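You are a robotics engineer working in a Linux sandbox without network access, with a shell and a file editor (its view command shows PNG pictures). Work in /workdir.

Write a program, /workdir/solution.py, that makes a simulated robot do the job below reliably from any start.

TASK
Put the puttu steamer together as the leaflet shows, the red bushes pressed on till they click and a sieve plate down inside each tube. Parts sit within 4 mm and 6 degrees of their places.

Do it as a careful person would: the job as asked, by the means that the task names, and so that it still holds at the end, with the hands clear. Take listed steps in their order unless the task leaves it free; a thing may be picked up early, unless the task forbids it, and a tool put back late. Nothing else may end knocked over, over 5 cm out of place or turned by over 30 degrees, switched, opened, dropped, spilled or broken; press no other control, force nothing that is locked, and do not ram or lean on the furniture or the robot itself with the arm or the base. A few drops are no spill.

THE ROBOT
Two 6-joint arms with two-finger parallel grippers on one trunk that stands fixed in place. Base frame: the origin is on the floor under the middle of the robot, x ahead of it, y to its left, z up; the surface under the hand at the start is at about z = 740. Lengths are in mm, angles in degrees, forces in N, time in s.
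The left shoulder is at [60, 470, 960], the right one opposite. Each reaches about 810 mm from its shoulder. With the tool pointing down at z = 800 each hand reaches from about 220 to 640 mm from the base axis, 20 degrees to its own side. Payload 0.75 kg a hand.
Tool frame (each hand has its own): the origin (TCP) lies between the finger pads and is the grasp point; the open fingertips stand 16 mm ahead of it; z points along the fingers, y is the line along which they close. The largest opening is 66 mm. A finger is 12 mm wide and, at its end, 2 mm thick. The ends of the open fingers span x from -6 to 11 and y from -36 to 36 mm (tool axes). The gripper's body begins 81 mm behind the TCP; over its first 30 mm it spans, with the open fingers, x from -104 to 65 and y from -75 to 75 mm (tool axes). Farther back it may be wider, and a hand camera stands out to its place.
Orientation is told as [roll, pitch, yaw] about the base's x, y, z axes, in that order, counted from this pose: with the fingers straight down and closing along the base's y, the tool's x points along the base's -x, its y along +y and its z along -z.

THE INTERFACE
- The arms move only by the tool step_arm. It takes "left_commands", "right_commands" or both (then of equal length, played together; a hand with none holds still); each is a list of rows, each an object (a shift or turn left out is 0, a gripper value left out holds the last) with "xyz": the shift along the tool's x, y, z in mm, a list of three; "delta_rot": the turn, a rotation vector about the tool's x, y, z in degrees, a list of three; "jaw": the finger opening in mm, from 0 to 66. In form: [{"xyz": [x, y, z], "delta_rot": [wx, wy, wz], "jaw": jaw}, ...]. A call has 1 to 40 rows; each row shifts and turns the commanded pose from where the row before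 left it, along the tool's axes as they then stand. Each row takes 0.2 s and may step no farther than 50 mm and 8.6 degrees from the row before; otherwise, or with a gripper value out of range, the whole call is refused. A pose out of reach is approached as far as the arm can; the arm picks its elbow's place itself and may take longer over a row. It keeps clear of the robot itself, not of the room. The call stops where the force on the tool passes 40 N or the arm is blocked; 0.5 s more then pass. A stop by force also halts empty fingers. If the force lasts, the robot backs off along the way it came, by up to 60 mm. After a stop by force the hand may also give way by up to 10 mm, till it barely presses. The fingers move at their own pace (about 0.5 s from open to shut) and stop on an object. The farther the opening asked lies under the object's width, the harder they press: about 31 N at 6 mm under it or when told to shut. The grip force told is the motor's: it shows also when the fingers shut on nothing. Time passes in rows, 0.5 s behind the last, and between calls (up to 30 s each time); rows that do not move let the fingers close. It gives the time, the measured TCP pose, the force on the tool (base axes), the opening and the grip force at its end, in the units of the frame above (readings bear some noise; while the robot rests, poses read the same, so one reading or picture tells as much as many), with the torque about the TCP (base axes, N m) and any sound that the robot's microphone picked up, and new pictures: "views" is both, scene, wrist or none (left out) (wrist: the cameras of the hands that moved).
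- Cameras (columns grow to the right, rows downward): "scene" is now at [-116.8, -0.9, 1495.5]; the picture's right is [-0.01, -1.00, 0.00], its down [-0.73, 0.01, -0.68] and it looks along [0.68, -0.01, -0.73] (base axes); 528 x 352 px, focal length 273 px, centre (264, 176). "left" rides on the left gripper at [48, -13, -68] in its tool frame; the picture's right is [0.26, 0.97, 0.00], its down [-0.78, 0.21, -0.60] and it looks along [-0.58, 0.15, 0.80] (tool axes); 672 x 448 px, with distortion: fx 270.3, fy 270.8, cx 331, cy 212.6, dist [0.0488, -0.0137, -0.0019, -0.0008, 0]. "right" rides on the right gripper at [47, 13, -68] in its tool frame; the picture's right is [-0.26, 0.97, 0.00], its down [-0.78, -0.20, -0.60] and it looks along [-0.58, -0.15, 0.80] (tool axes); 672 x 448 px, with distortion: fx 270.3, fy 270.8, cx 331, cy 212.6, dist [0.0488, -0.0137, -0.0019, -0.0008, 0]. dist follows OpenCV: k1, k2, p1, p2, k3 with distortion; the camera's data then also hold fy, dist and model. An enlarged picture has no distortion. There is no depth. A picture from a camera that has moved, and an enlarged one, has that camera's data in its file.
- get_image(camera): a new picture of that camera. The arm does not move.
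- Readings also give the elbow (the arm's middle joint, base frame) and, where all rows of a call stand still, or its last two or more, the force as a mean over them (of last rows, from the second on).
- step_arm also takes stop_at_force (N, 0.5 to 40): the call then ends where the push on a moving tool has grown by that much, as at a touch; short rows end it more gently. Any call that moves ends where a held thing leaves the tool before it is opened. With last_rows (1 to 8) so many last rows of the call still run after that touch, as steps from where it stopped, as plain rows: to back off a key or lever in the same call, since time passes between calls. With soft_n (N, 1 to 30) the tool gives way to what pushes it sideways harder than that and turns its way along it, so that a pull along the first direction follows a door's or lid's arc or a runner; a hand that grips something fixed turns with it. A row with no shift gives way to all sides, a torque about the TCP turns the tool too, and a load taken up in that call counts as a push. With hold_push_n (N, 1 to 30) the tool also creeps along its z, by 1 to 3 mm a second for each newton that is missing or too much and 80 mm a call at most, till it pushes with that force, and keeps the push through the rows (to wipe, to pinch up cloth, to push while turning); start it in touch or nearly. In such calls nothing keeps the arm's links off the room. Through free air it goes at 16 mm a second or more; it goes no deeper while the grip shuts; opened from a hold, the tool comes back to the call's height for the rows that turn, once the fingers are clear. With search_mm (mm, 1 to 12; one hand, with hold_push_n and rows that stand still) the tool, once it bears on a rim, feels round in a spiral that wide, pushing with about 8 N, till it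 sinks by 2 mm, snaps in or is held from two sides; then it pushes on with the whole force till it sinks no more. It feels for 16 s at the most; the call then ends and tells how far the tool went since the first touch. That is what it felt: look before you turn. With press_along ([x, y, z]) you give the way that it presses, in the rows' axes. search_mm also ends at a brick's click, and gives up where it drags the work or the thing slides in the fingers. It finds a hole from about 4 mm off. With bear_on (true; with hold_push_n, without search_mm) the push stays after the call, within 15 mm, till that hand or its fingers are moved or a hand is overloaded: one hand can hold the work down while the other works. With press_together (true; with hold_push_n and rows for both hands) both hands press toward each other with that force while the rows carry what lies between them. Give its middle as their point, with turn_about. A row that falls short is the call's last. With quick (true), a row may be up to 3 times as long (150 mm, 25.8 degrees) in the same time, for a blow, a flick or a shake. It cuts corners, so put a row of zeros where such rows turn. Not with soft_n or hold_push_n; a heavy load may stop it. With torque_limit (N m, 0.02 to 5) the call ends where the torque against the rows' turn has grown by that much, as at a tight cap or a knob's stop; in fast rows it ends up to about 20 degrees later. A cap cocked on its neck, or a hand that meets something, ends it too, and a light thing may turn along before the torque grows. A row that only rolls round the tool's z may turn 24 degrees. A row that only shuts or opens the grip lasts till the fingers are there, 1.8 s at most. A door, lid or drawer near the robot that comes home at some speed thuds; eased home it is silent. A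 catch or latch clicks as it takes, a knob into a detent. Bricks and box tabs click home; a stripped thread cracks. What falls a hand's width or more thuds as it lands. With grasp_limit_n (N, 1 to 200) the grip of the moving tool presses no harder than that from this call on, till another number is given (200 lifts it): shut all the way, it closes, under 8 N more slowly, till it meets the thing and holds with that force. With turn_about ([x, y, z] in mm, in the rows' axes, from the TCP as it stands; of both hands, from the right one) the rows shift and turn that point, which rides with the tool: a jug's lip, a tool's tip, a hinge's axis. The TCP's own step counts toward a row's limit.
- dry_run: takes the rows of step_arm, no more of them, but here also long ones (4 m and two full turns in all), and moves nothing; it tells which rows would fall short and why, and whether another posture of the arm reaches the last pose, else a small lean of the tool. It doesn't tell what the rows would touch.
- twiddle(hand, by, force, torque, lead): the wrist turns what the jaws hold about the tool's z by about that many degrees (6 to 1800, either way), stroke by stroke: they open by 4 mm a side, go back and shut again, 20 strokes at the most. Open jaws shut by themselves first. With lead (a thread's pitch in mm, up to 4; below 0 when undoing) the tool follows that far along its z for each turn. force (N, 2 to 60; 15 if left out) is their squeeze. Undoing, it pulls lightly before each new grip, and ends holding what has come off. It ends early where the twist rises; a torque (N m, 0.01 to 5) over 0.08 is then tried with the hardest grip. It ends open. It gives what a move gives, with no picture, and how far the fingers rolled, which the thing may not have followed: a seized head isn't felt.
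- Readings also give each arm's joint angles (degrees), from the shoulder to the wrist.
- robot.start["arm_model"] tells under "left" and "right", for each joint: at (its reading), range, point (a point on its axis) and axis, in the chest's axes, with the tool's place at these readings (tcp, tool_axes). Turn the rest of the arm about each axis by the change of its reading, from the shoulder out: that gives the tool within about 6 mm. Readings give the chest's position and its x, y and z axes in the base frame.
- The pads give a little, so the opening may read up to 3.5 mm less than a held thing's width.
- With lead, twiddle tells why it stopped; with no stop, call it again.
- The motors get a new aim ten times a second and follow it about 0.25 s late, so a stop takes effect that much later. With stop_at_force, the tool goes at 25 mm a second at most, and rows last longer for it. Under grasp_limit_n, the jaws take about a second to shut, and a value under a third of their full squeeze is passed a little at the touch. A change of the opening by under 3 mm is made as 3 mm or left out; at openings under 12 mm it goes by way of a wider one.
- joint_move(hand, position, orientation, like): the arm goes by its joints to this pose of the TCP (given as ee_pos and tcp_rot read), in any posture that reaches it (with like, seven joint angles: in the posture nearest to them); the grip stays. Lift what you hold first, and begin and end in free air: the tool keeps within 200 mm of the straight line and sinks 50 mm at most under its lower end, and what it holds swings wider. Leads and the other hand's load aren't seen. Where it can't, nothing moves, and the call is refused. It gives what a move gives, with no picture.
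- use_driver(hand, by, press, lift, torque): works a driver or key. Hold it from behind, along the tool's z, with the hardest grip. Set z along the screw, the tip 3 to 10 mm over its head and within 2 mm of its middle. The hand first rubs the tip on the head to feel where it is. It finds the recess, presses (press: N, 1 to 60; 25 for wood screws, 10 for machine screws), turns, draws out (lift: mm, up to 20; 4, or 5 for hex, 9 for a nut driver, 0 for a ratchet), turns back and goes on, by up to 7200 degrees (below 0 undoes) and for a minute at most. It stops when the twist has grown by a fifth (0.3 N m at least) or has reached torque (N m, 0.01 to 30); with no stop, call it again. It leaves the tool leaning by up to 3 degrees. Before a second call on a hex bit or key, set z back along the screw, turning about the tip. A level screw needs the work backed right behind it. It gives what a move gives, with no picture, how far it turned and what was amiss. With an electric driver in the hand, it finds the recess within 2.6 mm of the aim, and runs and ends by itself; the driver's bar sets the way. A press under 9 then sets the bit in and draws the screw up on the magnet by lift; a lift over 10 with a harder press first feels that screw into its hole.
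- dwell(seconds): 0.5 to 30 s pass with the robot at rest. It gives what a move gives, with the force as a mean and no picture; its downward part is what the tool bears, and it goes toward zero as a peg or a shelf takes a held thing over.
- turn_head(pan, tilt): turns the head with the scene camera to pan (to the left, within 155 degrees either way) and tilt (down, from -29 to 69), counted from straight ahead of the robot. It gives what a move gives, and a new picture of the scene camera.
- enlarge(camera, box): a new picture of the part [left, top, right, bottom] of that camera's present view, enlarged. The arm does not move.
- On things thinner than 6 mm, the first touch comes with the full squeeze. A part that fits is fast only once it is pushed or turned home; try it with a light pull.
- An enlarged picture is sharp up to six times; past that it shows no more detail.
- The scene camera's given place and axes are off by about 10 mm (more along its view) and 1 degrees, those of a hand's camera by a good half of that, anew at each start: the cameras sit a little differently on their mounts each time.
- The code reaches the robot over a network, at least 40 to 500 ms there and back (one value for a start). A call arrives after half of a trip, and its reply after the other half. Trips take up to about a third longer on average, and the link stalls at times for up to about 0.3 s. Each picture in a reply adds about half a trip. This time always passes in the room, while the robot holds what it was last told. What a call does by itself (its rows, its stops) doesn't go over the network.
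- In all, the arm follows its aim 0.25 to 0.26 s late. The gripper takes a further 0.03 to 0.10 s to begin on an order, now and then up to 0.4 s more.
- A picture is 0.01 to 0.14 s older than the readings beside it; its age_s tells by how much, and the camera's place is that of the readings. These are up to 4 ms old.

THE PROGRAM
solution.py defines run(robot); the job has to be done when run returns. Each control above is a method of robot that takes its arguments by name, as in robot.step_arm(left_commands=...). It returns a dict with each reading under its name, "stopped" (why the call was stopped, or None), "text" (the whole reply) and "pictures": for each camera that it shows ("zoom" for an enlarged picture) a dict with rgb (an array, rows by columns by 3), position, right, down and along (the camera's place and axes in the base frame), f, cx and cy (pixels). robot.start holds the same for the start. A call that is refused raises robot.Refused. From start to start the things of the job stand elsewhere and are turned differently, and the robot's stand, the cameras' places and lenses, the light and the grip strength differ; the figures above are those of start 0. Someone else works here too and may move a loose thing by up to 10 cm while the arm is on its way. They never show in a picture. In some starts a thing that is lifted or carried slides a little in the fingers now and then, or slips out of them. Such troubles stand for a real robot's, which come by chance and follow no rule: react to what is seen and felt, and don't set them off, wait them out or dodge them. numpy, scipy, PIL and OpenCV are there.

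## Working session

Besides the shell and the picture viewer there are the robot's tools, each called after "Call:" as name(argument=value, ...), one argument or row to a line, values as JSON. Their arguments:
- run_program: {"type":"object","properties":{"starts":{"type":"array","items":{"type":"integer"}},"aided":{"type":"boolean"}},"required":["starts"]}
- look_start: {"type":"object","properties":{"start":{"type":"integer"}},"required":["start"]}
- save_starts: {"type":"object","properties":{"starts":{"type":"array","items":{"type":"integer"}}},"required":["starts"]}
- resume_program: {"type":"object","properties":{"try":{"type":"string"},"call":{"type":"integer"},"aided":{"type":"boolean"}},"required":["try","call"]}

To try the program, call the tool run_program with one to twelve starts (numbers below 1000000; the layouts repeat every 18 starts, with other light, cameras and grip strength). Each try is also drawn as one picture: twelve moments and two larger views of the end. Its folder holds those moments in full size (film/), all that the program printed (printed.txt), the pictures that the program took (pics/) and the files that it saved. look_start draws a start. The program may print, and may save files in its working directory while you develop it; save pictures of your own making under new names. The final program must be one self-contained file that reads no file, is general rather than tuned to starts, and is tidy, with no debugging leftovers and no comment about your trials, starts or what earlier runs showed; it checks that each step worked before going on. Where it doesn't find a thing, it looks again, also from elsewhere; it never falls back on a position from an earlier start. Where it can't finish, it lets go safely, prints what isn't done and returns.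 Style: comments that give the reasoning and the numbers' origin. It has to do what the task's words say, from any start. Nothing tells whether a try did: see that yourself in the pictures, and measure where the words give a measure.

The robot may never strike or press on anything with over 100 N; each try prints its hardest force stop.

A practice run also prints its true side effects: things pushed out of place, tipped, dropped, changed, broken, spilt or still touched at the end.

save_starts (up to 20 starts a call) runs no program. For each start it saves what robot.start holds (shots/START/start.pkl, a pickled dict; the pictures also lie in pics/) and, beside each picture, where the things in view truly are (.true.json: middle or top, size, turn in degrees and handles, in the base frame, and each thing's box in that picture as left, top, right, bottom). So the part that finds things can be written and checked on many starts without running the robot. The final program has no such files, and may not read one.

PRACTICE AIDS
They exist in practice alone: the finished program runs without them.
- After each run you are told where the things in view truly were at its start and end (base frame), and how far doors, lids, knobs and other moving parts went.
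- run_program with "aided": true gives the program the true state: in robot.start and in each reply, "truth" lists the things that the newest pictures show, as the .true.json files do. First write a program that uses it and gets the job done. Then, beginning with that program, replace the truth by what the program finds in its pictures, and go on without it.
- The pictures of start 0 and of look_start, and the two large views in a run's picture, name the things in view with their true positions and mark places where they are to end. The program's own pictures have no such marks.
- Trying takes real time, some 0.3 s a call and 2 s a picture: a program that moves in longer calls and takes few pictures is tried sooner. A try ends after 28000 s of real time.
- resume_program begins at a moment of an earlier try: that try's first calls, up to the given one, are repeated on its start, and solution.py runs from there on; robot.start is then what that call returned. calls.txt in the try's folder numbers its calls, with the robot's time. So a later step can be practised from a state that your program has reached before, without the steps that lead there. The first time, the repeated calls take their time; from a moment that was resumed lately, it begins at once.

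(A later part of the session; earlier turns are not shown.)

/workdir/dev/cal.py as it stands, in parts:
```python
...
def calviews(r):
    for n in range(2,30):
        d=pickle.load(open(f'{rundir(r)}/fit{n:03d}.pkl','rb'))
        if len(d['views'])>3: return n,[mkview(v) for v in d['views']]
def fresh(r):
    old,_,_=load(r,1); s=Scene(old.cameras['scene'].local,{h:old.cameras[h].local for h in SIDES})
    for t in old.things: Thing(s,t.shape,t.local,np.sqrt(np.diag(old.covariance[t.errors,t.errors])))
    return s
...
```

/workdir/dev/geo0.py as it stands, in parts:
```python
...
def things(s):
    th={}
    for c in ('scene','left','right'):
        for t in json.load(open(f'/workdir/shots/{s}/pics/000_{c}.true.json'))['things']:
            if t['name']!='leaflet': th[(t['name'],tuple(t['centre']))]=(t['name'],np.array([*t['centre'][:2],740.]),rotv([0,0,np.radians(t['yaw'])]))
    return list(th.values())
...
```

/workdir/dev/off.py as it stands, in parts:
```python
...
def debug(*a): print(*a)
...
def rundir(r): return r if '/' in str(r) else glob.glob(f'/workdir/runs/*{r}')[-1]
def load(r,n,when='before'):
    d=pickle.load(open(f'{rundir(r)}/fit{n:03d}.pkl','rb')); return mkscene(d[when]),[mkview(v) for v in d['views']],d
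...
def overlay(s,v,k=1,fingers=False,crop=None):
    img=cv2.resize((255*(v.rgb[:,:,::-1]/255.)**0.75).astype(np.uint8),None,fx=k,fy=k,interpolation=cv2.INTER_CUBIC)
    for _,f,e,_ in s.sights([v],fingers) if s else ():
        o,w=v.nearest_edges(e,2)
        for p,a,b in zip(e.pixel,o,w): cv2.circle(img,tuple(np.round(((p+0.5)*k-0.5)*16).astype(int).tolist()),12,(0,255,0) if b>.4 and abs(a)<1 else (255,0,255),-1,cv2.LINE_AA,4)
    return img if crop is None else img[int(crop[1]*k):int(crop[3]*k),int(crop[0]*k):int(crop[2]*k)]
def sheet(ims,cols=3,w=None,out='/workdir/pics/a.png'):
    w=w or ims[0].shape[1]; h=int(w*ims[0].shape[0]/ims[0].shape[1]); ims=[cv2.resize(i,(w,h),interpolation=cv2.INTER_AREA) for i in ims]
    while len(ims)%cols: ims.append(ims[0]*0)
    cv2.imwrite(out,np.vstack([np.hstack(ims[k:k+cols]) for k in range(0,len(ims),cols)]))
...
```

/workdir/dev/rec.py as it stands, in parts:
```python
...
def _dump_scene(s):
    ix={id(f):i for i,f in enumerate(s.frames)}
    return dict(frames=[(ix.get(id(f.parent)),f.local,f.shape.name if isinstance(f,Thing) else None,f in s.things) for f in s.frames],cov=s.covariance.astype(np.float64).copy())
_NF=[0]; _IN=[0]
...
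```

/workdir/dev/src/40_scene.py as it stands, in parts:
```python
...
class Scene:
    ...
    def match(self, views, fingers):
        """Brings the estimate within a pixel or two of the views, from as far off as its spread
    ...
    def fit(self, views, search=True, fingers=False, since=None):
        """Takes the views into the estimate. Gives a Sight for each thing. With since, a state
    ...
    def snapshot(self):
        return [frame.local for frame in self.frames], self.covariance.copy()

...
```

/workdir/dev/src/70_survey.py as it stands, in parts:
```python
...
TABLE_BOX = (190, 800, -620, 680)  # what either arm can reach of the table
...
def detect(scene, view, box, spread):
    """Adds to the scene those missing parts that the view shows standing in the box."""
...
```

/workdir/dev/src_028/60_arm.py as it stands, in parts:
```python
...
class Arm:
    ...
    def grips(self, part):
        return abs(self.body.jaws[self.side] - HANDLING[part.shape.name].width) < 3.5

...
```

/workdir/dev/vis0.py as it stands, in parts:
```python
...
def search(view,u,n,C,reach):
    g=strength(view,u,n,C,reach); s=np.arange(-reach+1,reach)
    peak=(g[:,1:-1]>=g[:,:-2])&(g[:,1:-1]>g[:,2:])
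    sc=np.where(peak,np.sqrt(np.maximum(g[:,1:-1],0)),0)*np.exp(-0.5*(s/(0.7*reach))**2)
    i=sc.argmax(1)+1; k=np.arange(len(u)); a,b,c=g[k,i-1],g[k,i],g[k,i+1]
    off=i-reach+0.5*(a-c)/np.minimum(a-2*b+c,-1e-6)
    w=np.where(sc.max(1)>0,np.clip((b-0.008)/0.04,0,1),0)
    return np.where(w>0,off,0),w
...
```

```bash
cd /workdir/runs; nproc; free -m; for s in 7 16; do ls 031_start$s | tail -4 | tr '\n' ' '; tail -2 031_start$s/debug.txt | cut -c1-200; tail -1 031_start$s/replies.txt | cut -c1-100; cat 031_start$s/printed.txt | tail -3; ls -la --time-style=full-iso 031_start$s/replies.txt; done; ls -la --time-style=full-iso 031_start*/log.pkl 031_start*/fit001.pkl | cut -c30-; grep -v "^\[16\]" 031_start12/debug.txt | sed 's/np.float64//g' | cut -c1-200 | sed -n 1,40p
```

```text
2
               total        used        free      shared  buff/cache   available
Mem:            3984         363        3062          13         794        3621
Swap:              0           0           0
printed.txt replies.txt solution.py track.txt [1126] fit104 cap err[ 0.1  1.  -0.1] true tilt 0 foot [788.0, 828.0] lean 0.6 z 787.7 | lid:0.18/22 tube:0.40/41 *cap:0.76/126
[1131] fit105 cap err[-0.3 -0.  -0.6] true tilt 0 foot [990.0, 1030.0] lean 0.2 z 989.2 | *cap:0.60/107
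1131 dwell t=1335.2 l:[254.2, 455.3, 1136.9] F[-0.2, -0.2, 0.2] w26.4 g0.0 r:[403.6, 56.3, 1036.1] F
the sieve slipped out of the fingers
-rw-r--r-- 1 agent agent 124015 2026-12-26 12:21:34.001928400 +0000 031_start7/replies.txt
printed.txt replies.txt solution.py track.txt [985] fit97 sieve err[ 1.8 -0.  -0.4] true tilt 0 foot [844.0, 958.0] lean 0.2 z 843.3 | *sieve:1.00/24
[985] sits sieve [ 0.32 -1.04  0.43] 0.1
986 step_arm t=1589.2 l:[253.0, 454.0, 1135.1] F[3.3, -1.0, 3.3] w26.4 g0.1 r:[254.7, -451.1, 1137.5
the lid is not where it was
the bush stays 13 mm over its place
-rw-r--r-- 1 agent agent 107305 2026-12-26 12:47:20.665993636 +0000 031_start16/replies.txt
655 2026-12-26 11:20:35.941689263 +0000 031_start10/fit001.pkl
881 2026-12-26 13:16:32.506067526 +0000 031_start10/log.pkl
187 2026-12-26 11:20:30.447453243 +0000 031_start12/fit001.pkl
298 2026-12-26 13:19:39.914075430 +0000 031_start12/log.pkl
563 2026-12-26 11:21:26.295989339 +0000 031_start13/fit001.pkl
293 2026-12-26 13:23:16.430084562 +0000 031_start13/log.pkl
114 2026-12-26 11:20:39.991780080 +0000 031_start15/fit001.pkl
529 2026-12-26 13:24:40.090088091 +0000 031_start15/log.pkl
601 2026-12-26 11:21:16.202531510 +0000 031_start16/fit001.pkl
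227 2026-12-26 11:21:15.471724477 +0000 031_start17/fit001.pkl
697 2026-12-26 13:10:32.962052361 +0000 031_start17/log.pkl
534 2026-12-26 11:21:26.789776254 +0000 031_start25/fit001.pkl
172 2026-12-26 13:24:40.154088094 +0000 031_start25/log.pkl
053 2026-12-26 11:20:35.833774105 +0000 031_start7/fit001.pkl
[112] detect left bush 1.0 [238. 109.]
[113] route lid [481. 263.] 0.5 left 15 [451.  21. 812.]
[119] fit26 lid err[ 2.7 -0.3 -0.1] true tilt 0 foot [740.0, 784.0] lean 0.0 z 739.5 | *lid:0.92/352
[132] fit27 lid err[ 2.7 -0.3 -0.1] true tilt 0 foot [740.0, 784.0] lean 0.0 z 739.5 | leaflet:0.30/20 *lid:0.84/202
[142] width 19.5 off [-0.12  0.57 -0.54]
[151] fit28 lid err[ 2.9 -0.3 -0.4] true tilt 0 foot [786.0, 832.0] lean 0.4 z 786.2 | leaflet:0.42/24 *lid:0.73/245 pot:0.07/47 cap:0.00/28
[156] fit29 lid err[-0.1  0.1  0.6] true tilt 2 foot [866.0, 917.0] lean 1.6 z 869.2 | *lid:0.71/235
[174] rests at 0.3
[184] fit30 lid err[-0.3  0.2 -0.3] true tilt 0 foot [812.0, 856.0] lean 0.0 z 811.3 | *lid:0.94/352
[184] sits lid [-0.3  -0.76 -0.3 ] 0.1
[185] route bush [334. 207.] 6.6 left 50 [481.  56. 823.]
[191] fit31 bush err[2.2 1.2 1. ] true tilt 0 foot [740.0, 755.0] lean 0.1 z 740.1 | *bush:0.79/292 cap:0.23/18
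[204] fit32 bush err[2.2 1.2 1. ] true tilt 0 foot [740.0, 755.0] lean 0.1 z 740.1 | *bush:0.48/151 bush:0.36/44
[209] width 45.0 off [-0.71 -1.78 -0.44]
[218] fit33 bush err[2.  1.4 0.4] true tilt 0 foot [787.0, 802.0] lean 0.4 z 786.6 | *bush:0.70/183
[223] fit34 bush err[-0.4  0.4 -0.2] true tilt 1 foot [893.0, 909.0] lean 0.9 z 892.9 | *bush:0.64/159
[241] rests at 12.8
[241] TROUBLE the bush stays 13 mm over its place
[252] fit35 bush err[-0.6 -0.   1. ] true tilt 3 foot [897.0, 916.0] lean 1.6 z 899.1 | *bush:0.52/180 tube:0.32/48
[273] rests at -1.5
[283] jumped lid Sight(due=(361.0), found=(206.7370834350586)) Sight(due=(359.0), found=(281.4368591308594))
[283] fit36 bush err[ 0.8 -0.7 -8.2] true tilt 20 foot [821.0, 858.0] lean 0.1 z 823.9 | *bush:0.13/280 tube:0.48/75 tube:0.48/72
[288] fit37 bush err[ 0.3 -0.8 -7.8] true tilt 20 foot [821.0, 858.0] lean 0.1 z 824.3 | *bush:0.16/226 pot:0.00/13
[288] TROUBLE the bush is not where it was
[302] at seat? bush 6 Sight(due=(123.0), found=(53.298763275146484)) [ 1.28 -8.49  3.51]
[302] at seat? bush 6 Sight(due=(123.0), found=(52.36112594604492)) [ 1.64 -8.83  2.94]
[302] at seat? bush 18 Sight(due=(109.0), found=(53.283756256103516)) [  2.28 -11.74  -0.22]
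[302] at seat? bush 18 Sight(due=(123.0), found=(53.298763275146484)) [ 1.28 -8.49  3.51]
[302] at seat? bush 126 Sight(due=(109.0), found=(52.349449157714844)) [  2.26 -11.74  -0.27]
[302] at seat? bush 126 Sight(due=(118.0), found=(45.0)) [  1.21 -10.02   1.85]
[391] TROUBLE a bush is not found
[404] at seat? bush 6 Sight(due=(123.0), found=(50.0)) [ 1.34 -8.79  3.2 ]
[404] at seat? bush 18 Sight(due=(110.0), found=(47.52833557128906)) [  2.36 -12.17  -0.28]
[404] at seat? bush 18 Sight(due=(123.0), found=(50.0)) [ 1.34 -8.79  3.2 ]
[404] at seat? bush 126 Sight(due=(109.0), found=(49.82023620605469)) [  2.26 -11.95  -0.37]
[404] at seat? bush 126 Sight(due=(112.0), found=(45.87385559082031)) [  1.78 -11.61   0.23]
[493] TROUBLE a bush is not found
[506] at seat? bush 6 Sight(due=(123.0), found=(51.7414665222168)) [ 1.32 -8.93  3.08]
[506] at seat? bush 18 Sight(due=(109.0), found=(50.02106475830078)) [  2.35 -12.4   -0.57]
[506] at seat? bush 18 Sight(due=(123.0), found=(51.7414665222168)) [ 1.32 -8.93  3.08]
```

```bash
cd /workdir/runs; python3 - <<'E'
import glob,re
for r in sorted(glob.glob('02[45]_start*')+glob.glob('03[01]_start*')):
    try: L=open(r+'/debug.txt').read().split('\n')
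    except: continue
    out=[];cur=None
    for l in L:
        if 'route' in l:
            m=re.search(r'route (\w+) .*\] [\d.inf]+ (\w+) (\d+) \[.* (\d+)\.\]',l); cur=m and m.groups()
            if cur and cur[0]=='bush': out.append(f' | t{cur[2]}'+('T' if cur[3]=='740' else ''))
        elif cur and cur[0]=='bush':
            if 'width' in l: out.append('w'+l.split()[2])
            if 'rests' in l: out.append('r'+l.split()[-1])
    print(r,' '.join(out))
E
awk -F'[][]' '$2>=230 && $2<=241 || $2>=260 && $2<=274' 031_start12/track.txt | cut -c1-130
```

```text
024_start0  | t24  | t35 w45.6 r18.0 r1.4  | t12  | t12 w45.3 r10.5  | t24 w44.0 r1.5
024_start1  | t12 w44.2 r0.9  | t0 w45.2 r1.6  | t24 w44.2 r0.9
024_start3  | t0 w45.6 r1.4  | t0 w45.1 r6.7  | t24 w45.9 r1.6
024_start4  | t12 w44.4 r12.2 r10.9  | t0 w44.4 r1.8  | t45 w44.4 r2.4
025_start10  | t0 w46.1 r1.6  | t24 w45.0 r1.6  | t0 w43.9 r2.0
025_start11  | t0 w45.1 r4.4  | t0 w45.1 r1.5  | t24 w45.3 r1.7
025_start2  | t12 w44.5 r1.0  | t24 w44.9 r10.8  | t0 w44.2 r1.1
025_start5  | t24 w45.5 r2.5  | t24 w44.4 r0.5  | t0 w44.8 r0.3
025_start6  | t12 w45.8 r0.7  | t12 w45.5 r3.6  | t24 w45.2 r2.4
025_start7  | t0 w44.4 r2.0  | t24 w45.1 r1.7  | t0  | t0  | t0  | t0  | t0  | t0  | t0  | t0
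025_start8  | t0 w45.0 r4.5  | t0 w45.4 r-3.3  | t24 w45.4 r1.1
025_start9  | t0 w45.1 r10.0  | t12 w44.2 r1.1  | t24 w44.6 r2.2
030_start10 
030_start12 
030_start13 
030_start14  | t0 w45.6 r2.0  | t50 w45.8 r1.2  | t18 w46.0 r0.7
030_start15 
030_start16  | t50 w44.0 r0.9  | t0  | t0  | t0  | t0  | t0  | t0  | t0  | t0  | t0  | t0  | t0  | t0
030_start17  | t0  | t0  | t0  | t0  | t0  | t0  | t0  | t0  | t0  | t0  | t0  | t0
030_start23  | t25 w46.0 r8.4  | t0 w46.0 r10.0  | t12 w44.8 r3.4
030_start25  | t0 w44.2 r1.2  | t25 w44.2 r1.2  | t0  | t0  | t0  | t0  | t0  | t0  | t0  | t0  | t0  | t0  | t0  | t0
030_start28  | t0 w46.1 r1.5  | t18 w45.4 r2.8  | t0 w45.7 r0.9
030_start5 
030_start7 
031_start10  | t19 w44.6 r2.2  | t0 w45.4 r2.2  | t0 w44.6 r1.0
031_start12  | t50 w45.0 r12.8 r-1.5
031_start13  | t0 w45.9 r3.2  | t0 w44.9 r2.1  | t19 w45.2 r1.5
031_start15  | t6  | t6 w45.8 r2.4  | t15 w44.9 r1.8  | t15 w46.0 r1.3
031_start16  | t19 w45.3 r1.4  | t0 w46.2 r2.0  | t50 w44.6 r13.3 r2.8
031_start17  | t0 w45.2 r0.9  | t0 w45.5 r1.3  | t19 w45.5 r0.7
031_start25  | t0 w43.8 r1.9  | t25 w44.9 r1.5  | t15 w46.1 r1.3
031_start7  | t0 w43.6 r2.1  | t25 w44.2 r3.5  | t15 w45.3 r1.5
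[230]    z=847.4 e [-0.4 -0.2 -0.4] droop [ 0.1  -1.17 -0.56  0.01  0.37  0.2 ] F 1.3 w 44.6
[231]    z=845.4 e [ 0.  -1.  -0.4] droop [ 0.09 -1.21 -0.57 -0.15  0.36  0.36] F 1.4 w 44.6
[232]    z=843.4 e [0.6 0.5 0.7] droop [ 0.1  -1.14 -0.58 -0.07  0.52  0.29] F 2.1 w 44.6
[233]    z=843.0 e [-0.5 -0.6 -1.3] droop [ 0.1  -1.24 -0.49  0.07  0.4   0.11] F 1.7 w 44.6
[234]    z=842.6 e [-0.3 -0.9 -1.1] droop [ 0.1  -1.36 -0.39  0.15  0.24  0.04] F -1.5 w 44.6
[235]    z=842.2 e [ 0.1 -0.5 -0.6] droop [ 0.1  -1.41 -0.37  0.11  0.24  0.02] F -1.9 w 44.6
[236]    z=839.7 e [ 0.4 -0.1  1. ] droop [ 0.1  -1.37 -0.42  0.08  0.28  0.13] F 1.1 w 44.6
[237]    z=837.2 e [-0.5 -0.4 -0.5] droop [ 0.1  -1.37 -0.44  0.13  0.3   0.13] F 1.7 w 44.6
[238]    z=834.7 e [-0.3 -0.4  1.9] droop [ 0.11 -1.31 -0.39  0.24  0.19  0.  ] F 4.1 w 44.6
[239]    z=832.2 e [ 1.  -0.6  4.2] droop [ 0.11 -1.18 -0.41  0.09  0.15  0.14] F 6.9 w 45.0
[240]    z=832.2 e [ 1.3 -0.6  4.2] droop [ 0.1  -1.05 -0.42 -0.09  0.17  0.21] F 7.0 w 44.6
[241]    z=832.2 e [ 1.3 -0.7  4.2] droop [ 0.11 -0.95 -0.4  -0.25  0.13  0.26] F 6.3 w 45.0
[260]    z=846.1 e [0.6 0.5 1.8] droop [-0.01 -1.16 -1.02  0.4   0.5   0.15] F 1.0 w 44.6
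[261]    z=844.1 e [0.8 0.3 0.9] droop [ 0.01 -1.21 -0.81  0.41  0.45  0.18] F 1.6 w 44.6
[262]    z=842.1 e [-0.3 -0.1 -0.4] droop [-0.01 -1.16 -1.03  0.38  0.57  0.34] F 1.4 w 44.6
[263]    z=839.6 e [-0.3 -0.1  0.3] droop [ 0.   -1.16 -1.02  0.36  0.52  0.32] F 1.3 w 44.6
[264]    z=837.1 e [0.  0.  0.8] droop [-0.01 -1.11 -1.07  0.37  0.55  0.34] F 1.9 w 44.6
[265]    z=834.6 e [ 1.2 -0.4  3.1] droop [-0.01 -1.12 -0.85  0.3   0.44  0.25] F 3.3 w 44.6
[266]    z=832.1 e [ 0.8 -0.7  5.4] droop [-0.   -1.02 -0.74  0.21  0.31  0.22] F 6.1 w 45.0
[267]    z=832.1 e [ 0.9 -0.6  4.6] droop [-0.   -0.92 -0.69  0.11  0.24  0.22] F 6.1 w 45.0
[268]    z=832.1 e [ 1.1 -0.7  3.2] droop [-0.01 -0.85 -0.67 -0.    0.24  0.25] F 7.0 w 45.0
[269]    z=829.6 e [ 0.8 -0.5  4.9] droop [ 0.   -0.67 -0.73 -0.12  0.24  0.21] F 8.1 w 45.0
[270]    z=829.6 e [ 1.3 -0.3  3.6] droop [ 0.   -0.58 -0.72 -0.23  0.25  0.2 ] F 7.2 w 45.0
[271]    z=829.6 e [ 1.1 -0.5  0.8] droop [-0.   -0.69 -0.51 -0.32  0.14  0.17] F 6.7 w 45.0
[272]    z=827.1 e [ 0.9 -0.2  0.3] droop [-0.03 -0.71 -0.38 -0.27  0.14  0.09] F 3.6 w 45.0
[273]    z=824.6 e [ 0.6  0.1 -2.5] droop [-0.03 -0.8  -0.34 -0.24  0.24  0.05] F 4.5 w 44.3
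```

```bash
cd /workdir/dev && cat > /tmp/v.py <<'E'
import sys; sys.path.insert(0,'/workdir/dev')
from off import *
ims=[]
for r,n in (('031_start12',34),('031_start12',35),('031_start12',36)):
    s,vs,d=load(r,n,'after')
    for v in vs: ims.append(cv2.resize(overlay(s,v,1.3),(672,448)))
sheet(ims[0::2]+ims[1::2],3)
E
python3 /tmp/v.py; grep -B3 -A8 "bush stays" ../runs/031_start16/debug.txt | cut -c1-170;  grep -B3 -A14 "slipped" ../runs/031_start7/debug.txt | sed 's/np.float64//g'| cut -c1-170
```

```text
[510] fit67 bush err[2.6 3.2 1. ] true tilt 0 foot [785.0, 801.0] lean 2.0 z 786.0 | *bush:0.48/84
[515] fit68 bush err[1.8 1.5 0.4] true tilt 2 foot [889.0, 907.0] lean 0.4 z 890.4 | *bush:0.39/85
[530] rests at 13.3
[530] TROUBLE the bush stays 13 mm over its place
[541] fit69 bush err[2.2 1.3 0.7] true tilt 2 foot [881.0, 899.0] lean 0.2 z 882.8 | *bush:0.36/122 bush:0.47/132
[560] rests at 2.8
[570] jumped bush Sight(due=np.float64(160.0), found=np.float64(79.29745483398438)) Sight(due=np.float64(165.0), found=np.float64(117.7746810913086))
[570] fit70 bush err[ 1.   1.2 -0.6] true tilt 0 foot [825.0, 840.0] lean 1.4 z 824.5 | *bush:0.71/165 bush:0.44/130
[570] sits bush [-0.14 -0.1   1.34] 1.5
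[575] fit71 bush err[ 0.9  1.1 -0.7] true tilt 0 foot [825.0, 840.0] lean 1.2 z 824.4 | *bush:0.65/308
[591] pressed 12 [6.0, -5.1, 19.9]
[592] >> heard: snap
[965] fit93 sieve err[ 0.5  2.  -0.1] true tilt 0 foot [740.0, 854.0] lean 0.2 z 739.6 | *sieve:1.00/63
[978] fit94 sieve err[ 0.4  2.1 -0.1] true tilt 0 foot [740.0, 854.0] lean 0.2 z 739.6 | *sieve:1.00/23
[985] width 11.4 off [0.98 0.59 0.28]
[988] TROUBLE the sieve slipped out of the fingers
[1005] detect scene sieve 1.0 [ 646. -170.]
[1005] route sieve [ 647. -169.] 5.0 right 34 [322.  42. 844.]
[1011] fit97 sieve err[0.5 1.5 0.2] true tilt 0 foot [740.0, 854.0] lean 0.1 z 739.9 | *sieve:1.00/63
[1024] fit98 sieve err[0.5 1.5 0.2] true tilt 0 foot [740.0, 854.0] lean 0.1 z 739.9 | *sieve:1.00/20
[1031] width 11.4 off [ 2.61 -0.53  0.37]
[1040] fit99 sieve err[-0.3  1.   0. ] true tilt 0 foot [787.0, 901.0] lean 0.7 z 786.8 | *sieve:0.99/62
[1045] fit100 sieve err[-0.1 -0.3 -0.2] true tilt 2 foot [1000.0, 1116.0] lean 1.8 z 1000.6 | *sieve:0.82/85
[1080] rests at -0.0
[1090] fit101 sieve err[-0.8 -0.6  0.4] true tilt 0 foot [844.0, 958.0] lean 0.2 z 844.2 | *sieve:0.92/12
[1090] sits sieve [0.66 0.47 0.21] 0.1
[1091] route cap [ 546. -149.] 1.8 right 34 [401.  64. 940.]
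[1097] fit102 cap err[ 1.1  1.3 -0.3] true tilt 0 foot [740.0, 780.0] lean 0.1 z 739.5 | *cap:0.92/163
[1110] fit103 cap err[ 1.1  1.4 -0.3] true tilt 0 foot [740.0, 780.0] lean 0.1 z 739.5 | leaflet:0.34/27 *cap:0.85/128
[1117] width 18.0 off [-1.22 -0.25 -0.95]
```

View /workdir/pics/a.png

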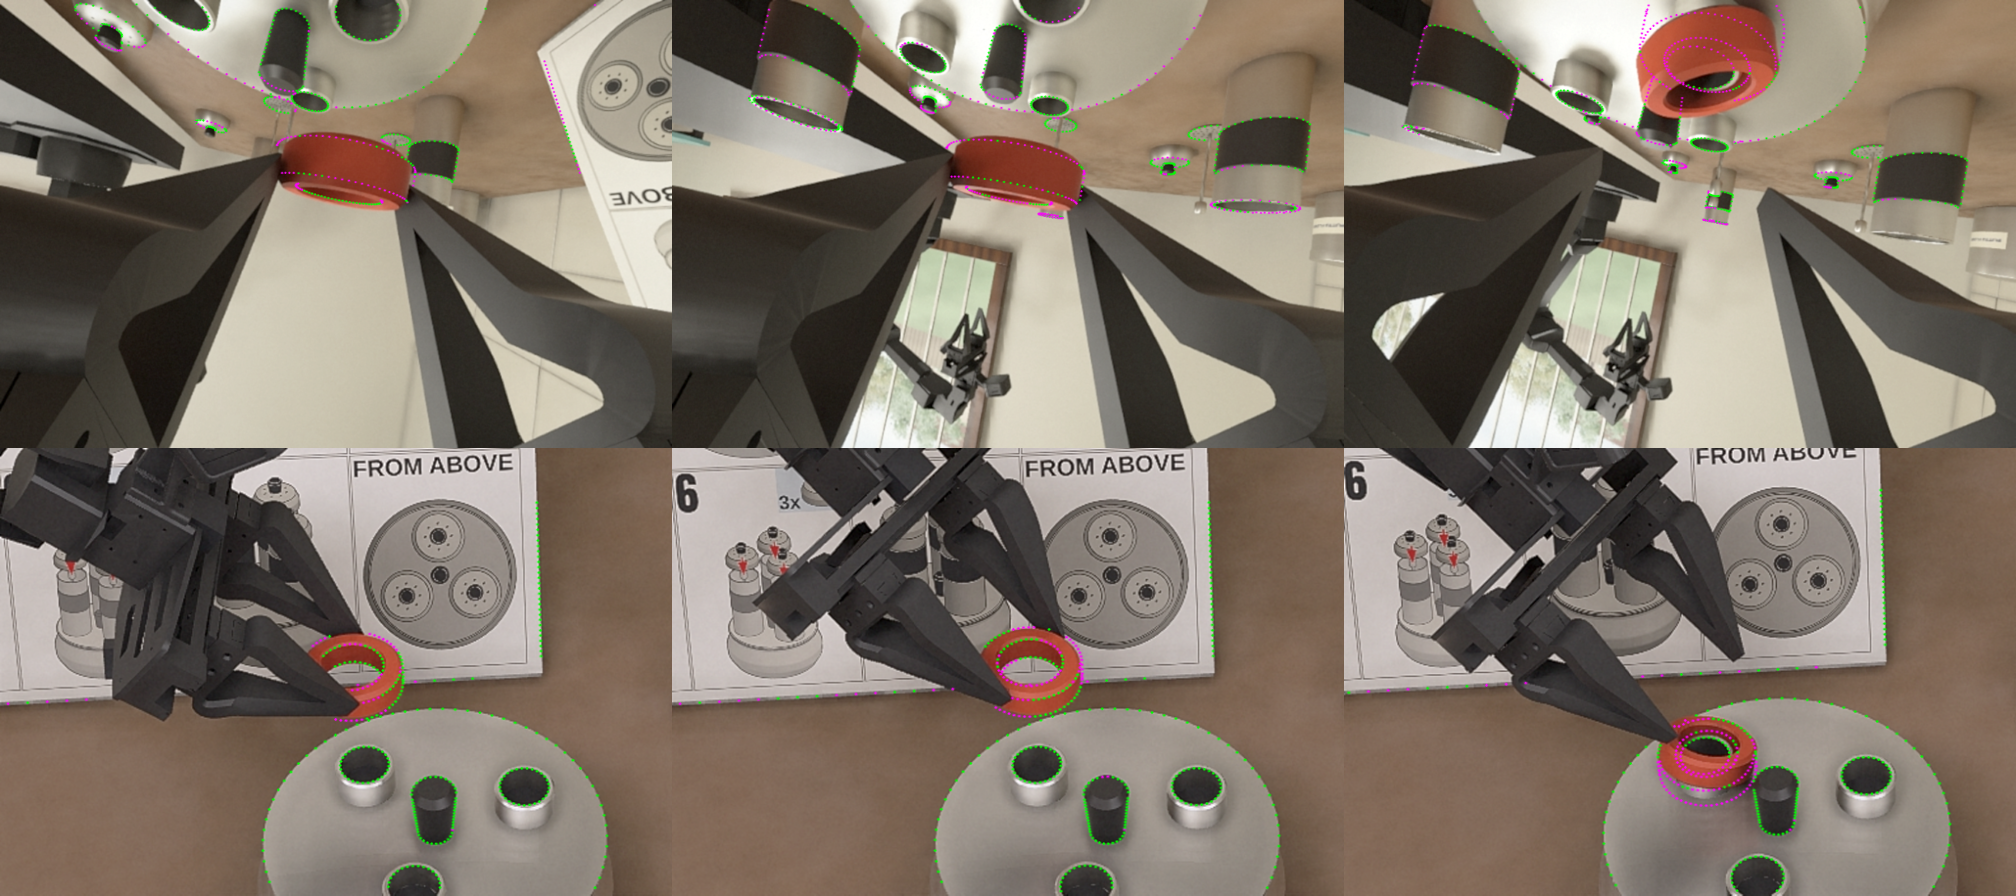

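```bash
cd /workdir && awk '$1>=205 && $1<=210' runs/031_start12/calls.txt 2>/dev/null | cut -c1-150; sed -n 206,212p runs/031_start12/calls.txt | cut -c1-150; cat > solution.py <<'E'
def run(robot):
    for f in (1,1.5,2,2,3,3,4,6,2,3):
        r=robot.step_arm(left_commands=[{"jaw":0}],grasp_limit_n=f); a=(r['left_gripper_width'],r['left_grip_force'])
        r=robot.dwell(seconds=1); b=(r['left_gripper_width'],r['left_grip_force'])
        r=robot.dwell(seconds=3); c=(r['left_gripper_width'],r['left_grip_force'])
        print(f,a,b,c)
        robot.step_arm(left_commands=[{"jaw":60}])
    for f in (6,):
        r=robot.step_arm(left_commands=[{"jaw":0}],grasp_limit_n=f); print(f,r['left_gripper_width'],r['left_grip_force'])
        for g in (3,2,1):
            r=robot.step_arm(left_commands=[{"jaw":0}],grasp_limit_n=g); r=robot.dwell(seconds=1); print('then',g,r['left_gripper_width'],r['left_grip_force'])
        robot.step_arm(left_commands=[{"jaw":60}])
    for j in (48,47,46,45,44):
        r=robot.step_arm(left_commands=[{"jaw":j}],grasp_limit_n=200);r=robot.dwell(seconds=1); print('pos',j,r['left_gripper_width'],r['left_grip_force'])
        robot.step_arm(left_commands=[{"jaw":60}])
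E
```

```text
205 300.5 s step_arm
206 301.3 s step_arm
207 302.1 s step_arm
208 302.9 s step_arm
209 304.7 s step_arm
210 305.5 s step_arm
206 301.3 s step_arm
207 302.1 s step_arm
208 302.9 s step_arm
209 304.7 s step_arm
210 305.5 s step_arm
211 306.3 s step_arm
212 307.1 s step_arm
```

Call:
resume_program(
  try="runs/031_start12",
  call=208,
  aided=true,
)

```text
start 12: the program ran to its end; ended at 411 s after 63 calls; force stops 0; side effects: none; picture: runs/032_start12/film.png
truly, at the start (base frame, mm): steamer pot middle [450.0, 28.0, 780.0], turned -83.0 degrees; nozzle lid middle [477.0, 270.0, 762.0], turned 80.0 degrees; puttu tube middle [627.0, -152.0, 803.0], turned 161.0 degrees; sieve plate middle [450.0, -132.0, 797.0], turned -121.0 degrees; vented cap middle [292.0, -399.0, 760.0], turned 169.0 degrees; puttu tube middle [277.0, 14.0, 803.0], turned -143.0 degrees; sieve plate middle [624.0, -281.0, 797.0], turned -178.0 degrees; vented cap middle [263.0, -145.0, 760.0], turned -146.0 degrees; puttu tube middle [389.0, -483.0, 803.0], turned 129.0 degrees; sieve plate middle [423.0, -261.0, 797.0], turned 134.0 degrees; vented cap middle [594.0, -363.0, 760.0], turned -84.0 degrees; rubber bush middle [235.0, 112.0, 747.0], turned -94.0 degrees; rubber bush middle [331.0, 212.0, 747.0], turned -72.0 degrees; rubber bush middle [286.0, 380.0, 747.0], turned -177.0 degrees
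truly, at the end (base frame, mm): steamer pot middle [450.0, 28.0, 780.0], turned -83.0 degrees; nozzle lid middle [450.0, 27.0, 834.0], turned 80.0 degrees; puttu tube middle [627.0, -152.0, 803.0], turned 161.0 degrees; sieve plate middle [450.0, -132.0, 797.0], turned -121.0 degrees; vented cap middle [292.0, -399.0, 760.0], turned 169.0 degrees; puttu tube middle [277.0, 14.0, 803.0], turned -143.0 degrees; sieve plate middle [624.0, -281.0, 797.0], turned -178.0 degrees; vented cap middle [263.0, -145.0, 760.0], turned -146.0 degrees; puttu tube middle [389.0, -483.0, 803.0], turned 129.0 degrees; sieve plate middle [423.0, -261.0, 797.0], turned 134.0 degrees; vented cap middle [594.0, -363.0, 760.0], turned -84.0 degrees; rubber bush middle [235.0, 112.0, 747.0], turned -94.0 degrees; rubber bush middle [331.0, 210.0, 747.0], turned -72.0 degrees; rubber bush middle [286.0, 380.0, 747.0], turned -177.0 degrees; leaflet middle [718.0, 186.0, 873.0], turned -86.0 degrees
1 (48.0, 0.9) (48.0, 1.1) (48.4, 0.8)
1.5 (47.7, 1.1) (47.7, 1.1) (47.7, 0.8)
2 (47.1, 1.5) (47.1, 1.9) (47.4, 1.9)
2 (44.0, 8.1) (45.3, 3.8) (45.3, 4.5)
3 (45.3, 9.7) (45.3, 4.3) (45.3, 5.0)
3 (44.0, 8.4) (44.6, 4.8) (44.6, 5.1)
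4 (46.2, 9.4) (45.9, 3.8) (45.9, 3.6)
6 (45.9, 7.6) (44.3, 6.1) (44.3, 5.3)
2 (45.0, 11.8) (45.3, 3.8) (45.3, 4.3)
3 (45.9, 0.1) (45.0, 4.5) (45.0, 4.4)
6 45.3 9.7
then 3 45.0 5.0
then 2 45.3 4.1
then 1 45.9 4.0
pos 48 48.0 0.5
pos 47 45.9 3.4
pos 46 46.8 2.3
pos 45 45.9 3.3
pos 44 45.0 4.1
```

```bash
cd /workdir && cat > solution.py <<'E'
def run(robot):
    def go(j,f,start=60):
        robot.step_arm(left_commands=[{"jaw":start}])
        r=robot.step_arm(left_commands=[{"jaw":j}],grasp_limit_n=f); a=(r['left_gripper_width'],r['left_grip_force'])
        r=robot.dwell(seconds=1); return (a[0],r['left_gripper_width'],r['left_grip_force'])
    for j,f,s in ((0,1,60),(0,1.5,60),(0,2,60),(0,2,52),(0,1.5,52),(46,2,60),(46,2,52),(46,200,52),(45,2,52),(46.5,6,52)):
        print(j,f,s,[go(j,f,s) for _ in range(6)])
E
```

```text
(no output)
```

Call:
resume_program(
  try="runs/031_start12",
  call=208,
)

```text
start 12: the program ran to its end; ended at 545 s after 180 calls; force stops 0; side effects: puttu bush1 is still touched; picture: runs/033_start12/film.png
truly, at the start (base frame, mm): steamer pot middle [450.0, 28.0, 780.0], turned -83.0 degrees; nozzle lid middle [477.0, 270.0, 762.0], turned 80.0 degrees; puttu tube middle [627.0, -152.0, 803.0], turned 161.0 degrees; sieve plate middle [450.0, -132.0, 797.0], turned -121.0 degrees; vented cap middle [292.0, -399.0, 760.0], turned 169.0 degrees; puttu tube middle [277.0, 14.0, 803.0], turned -143.0 degrees; sieve plate middle [624.0, -281.0, 797.0], turned -178.0 degrees; vented cap middle [263.0, -145.0, 760.0], turned -146.0 degrees; puttu tube middle [389.0, -483.0, 803.0], turned 129.0 degrees; sieve plate middle [423.0, -261.0, 797.0], turned 134.0 degrees; vented cap middle [594.0, -363.0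, 760.0], turned -84.0 degrees; rubber bush middle [235.0, 112.0, 747.0], turned -94.0 degrees; rubber bush middle [331.0, 212.0, 747.0], turned -72.0 degrees; rubber bush middle [286.0, 380.0, 747.0], turned -177.0 degrees
truly, at the end (base frame, mm): steamer pot middle [450.0, 28.0, 780.0], turned -83.0 degrees; nozzle lid middle [450.0, 27.0, 834.0], turned 80.0 degrees; puttu tube middle [627.0, -152.0, 803.0], turned 161.0 degrees; sieve plate middle [450.0, -132.0, 797.0], turned -121.0 degrees; vented cap middle [292.0, -399.0, 760.0], turned 169.0 degrees; puttu tube middle [277.0, 14.0, 803.0], turned -143.0 degrees; sieve plate middle [624.0, -281.0, 797.0], turned -178.0 degrees; vented cap middle [263.0, -145.0, 760.0], turned -146.0 degrees; puttu tube middle [389.0, -483.0, 803.0], turned 129.0 degrees; sieve plate middle [423.0, -261.0, 797.0], turned 134.0 degrees; vented cap middle [594.0, -363.0, 760.0], turned -84.0 degrees; rubber bush middle [235.0, 112.0, 747.0], turned -94.0 degrees; rubber bush middle [332.0, 209.0, 748.0], turned -65.0 degrees; rubber bush middle [286.0, 380.0, 747.0], turned -177.0 degrees; leaflet middle [718.0, 186.0, 873.0], turned -86.0 degrees
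0 1 60 [(47.4, 47.4, 1.9), (47.7, 47.7, 1.3), (47.4, 47.4, 1.9), (47.7, 47.7, 1.0), (47.4, 47.4, 1.1), (47.7, 47.7, 1.4)]
0 1.5 60 [(47.1, 47.1, 2.0), (47.4, 47.7, 1.6), (47.1, 47.1, 2.0), (47.4, 47.7, 1.9), (47.1, 47.1, 2.1), (47.4, 47.4, 1.3)]
0 2 60 [(46.2, 46.2, 3.5), (45.9, 44.6, 5.0), (45.9, 45.0, 5.0), (45.3, 45.6, 3.6), (47.1, 47.1, 1.5), (47.7, 47.4, 1.3)]
0 2 52 [(46.8, 45.3, 4.7), (45.3, 45.6, 3.8), (43.7, 45.3, 4.6), (44.0, 45.3, 4.8), (46.2, 46.2, 2.4), (46.5, 46.5, 3.4)]
0 1.5 52 [(44.6, 45.6, 3.2), (48.0, 45.3, 4.3), (44.3, 45.0, 3.9), (44.6, 45.6, 4.9), (43.4, 45.0, 3.7), (44.3, 45.3, 3.8)]
46 2 60 [(45.0, 46.8, 2.8), (47.4, 47.1, 1.7), (47.7, 46.2, 0.1), (46.2, 46.5, 2.9), (46.8, 46.5, 2.4), (46.2, 46.5, 3.4)]
46 2 52 [(46.5, 46.8, 1.5), (47.1, 46.8, 2.2), (46.8, 46.8, 2.5), (46.8, 46.8, 2.2), (46.8, 46.8, 2.7), (46.8, 46.8, 1.9)]
46 200 52 [(46.5, 46.5, 2.0), (46.5, 46.5, 2.9), (45.9, 45.9, 3.4), (46.8, 46.8, 1.9), (46.5, 46.5, 2.2), (45.9, 45.9, 3.1)]
45 2 52 [(46.2, 46.2, 3.1), (45.0, 45.9, 3.1), (46.5, 46.2, 2.7), (45.9, 45.9, 2.9), (45.6, 45.9, 3.0), (45.6, 45.6, 2.7)]
46.5 6 52 [(46.8, 46.2, 0.0), (47.1, 46.8, 1.5), (46.5, 46.5, 2.1), (46.5, 46.8, 1.7), (48.7, 46.2, 1.9), (45.6, 45.6, 2.7)]
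```

```bash
cd /workdir/dev && cat > /tmp/m.py <<'E'
import sys; sys.path.insert(0,'/workdir/dev')
from cal import *
import resource,time
rss=lambda:resource.getrusage(0).ru_maxrss//1024
print('import',rss()); t=time.process_time(); w=time.time()
r='031_start12'; n,vs=calviews(r); 
for v in vs: del v.rgb
print('views',rss()); s=fresh(r); start=s.snapshot()
s2=fresh(r); s2.things=s2.things[:1]; debug=lambda *a:0; detect(s2,vs[0],TABLE_BOX,30); print('detect',rss(),time.process_time()-t)
s.fit(vs[:1],search=False)
for v in vs[1:]: s.fit([v])
print('fits',rss(),time.process_time()-t)
s.fit(vs,fingers=True,since=start); print('final',rss(),time.process_time()-t,time.time()-w)
E
python3 /tmp/m.py | grep -v "^detect scene"; OPENBLAS_NUM_THREADS=1 python3 /tmp/m.py | tail -1; python3 -c "import threadpoolctl" ; cat > /tmp/q.py <<'E'
import sys; sys.path.insert(0,'/workdir/dev')
from off import *
import re
for r in ('031_start12','031_start13','031_start17','031_start10','031_start15'):
  for l in open(rundir(r)+'/debug.txt'):
    m=re.match(r'\[\d+\] fit(\d+) bush.* z (78|8[89])',l)
    if not m: continue
    row=[]
    for give in (0,1,2,3):
        s,vs,d=load(r,int(m[1])); p=[t for t in s.things if t.parent in s.grips.values()][0]; w=vs[0].jaws[vs[0].camera]
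        p.squash[1,1]=min(1,(w+give)/49); row.append(round(s.fit(vs)[p].share,2))
    print(r,m[1],w,row)
E
python3 /tmp/q.py | sed 's/np.float64//g' | head -16
```

```text
import 84
views 181
detect 245 7.140513651999999
fits 494 17.492232997
final 510 22.274762163 27.300477743148804
final 510 16.562588496 24.97713804244995
031_start12 33 44.6 [(0.66), (0.69), (0.7), (0.67)]
031_start12 34 44.6 [(0.65), (0.66), (0.64), (0.59)]
031_start12 35 44.6 [(0.48), (0.51), (0.52), (0.45)]
031_start13 30 45.6 [(0.64), (0.64), (0.51), (0.47)]
031_start13 31 45.6 [(0.63), (0.68), (0.67), (0.52)]
031_start13 37 44.2 [(0.67), (0.7), (0.78), (0.75)]
031_start13 38 44.2 [(0.53), (0.55), (0.56), (0.52)]
031_start13 44 44.9 [(0.72), (0.77), (0.76), (0.69)]
031_start13 45 44.9 [(0.69), (0.7), (0.65), (0.56)]
031_start17 30 44.7 [(0.65), (0.7), (0.7), (0.64)]
031_start17 31 44.7 [(0.73), (0.78), (0.78), (0.7)]
031_start17 37 44.4 [(0.75), (0.84), (0.83), (0.81)]
031_start17 38 44.4 [(0.55), (0.65), (0.62), (0.53)]
031_start17 44 44.4 [(0.7), (0.85), (0.83), (0.76)]
031_start17 45 44.4 [(0.77), (0.77), (0.69), (0.61)]
031_start10 30 43.6 [(0.63), (0.72), (0.75), (0.72)]Traceback (most recent call last):
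  File "<string>", line 1, in <module>
    import threadpoolctl
ModuleNotFoundError: No module named 'threadpoolctl'
```

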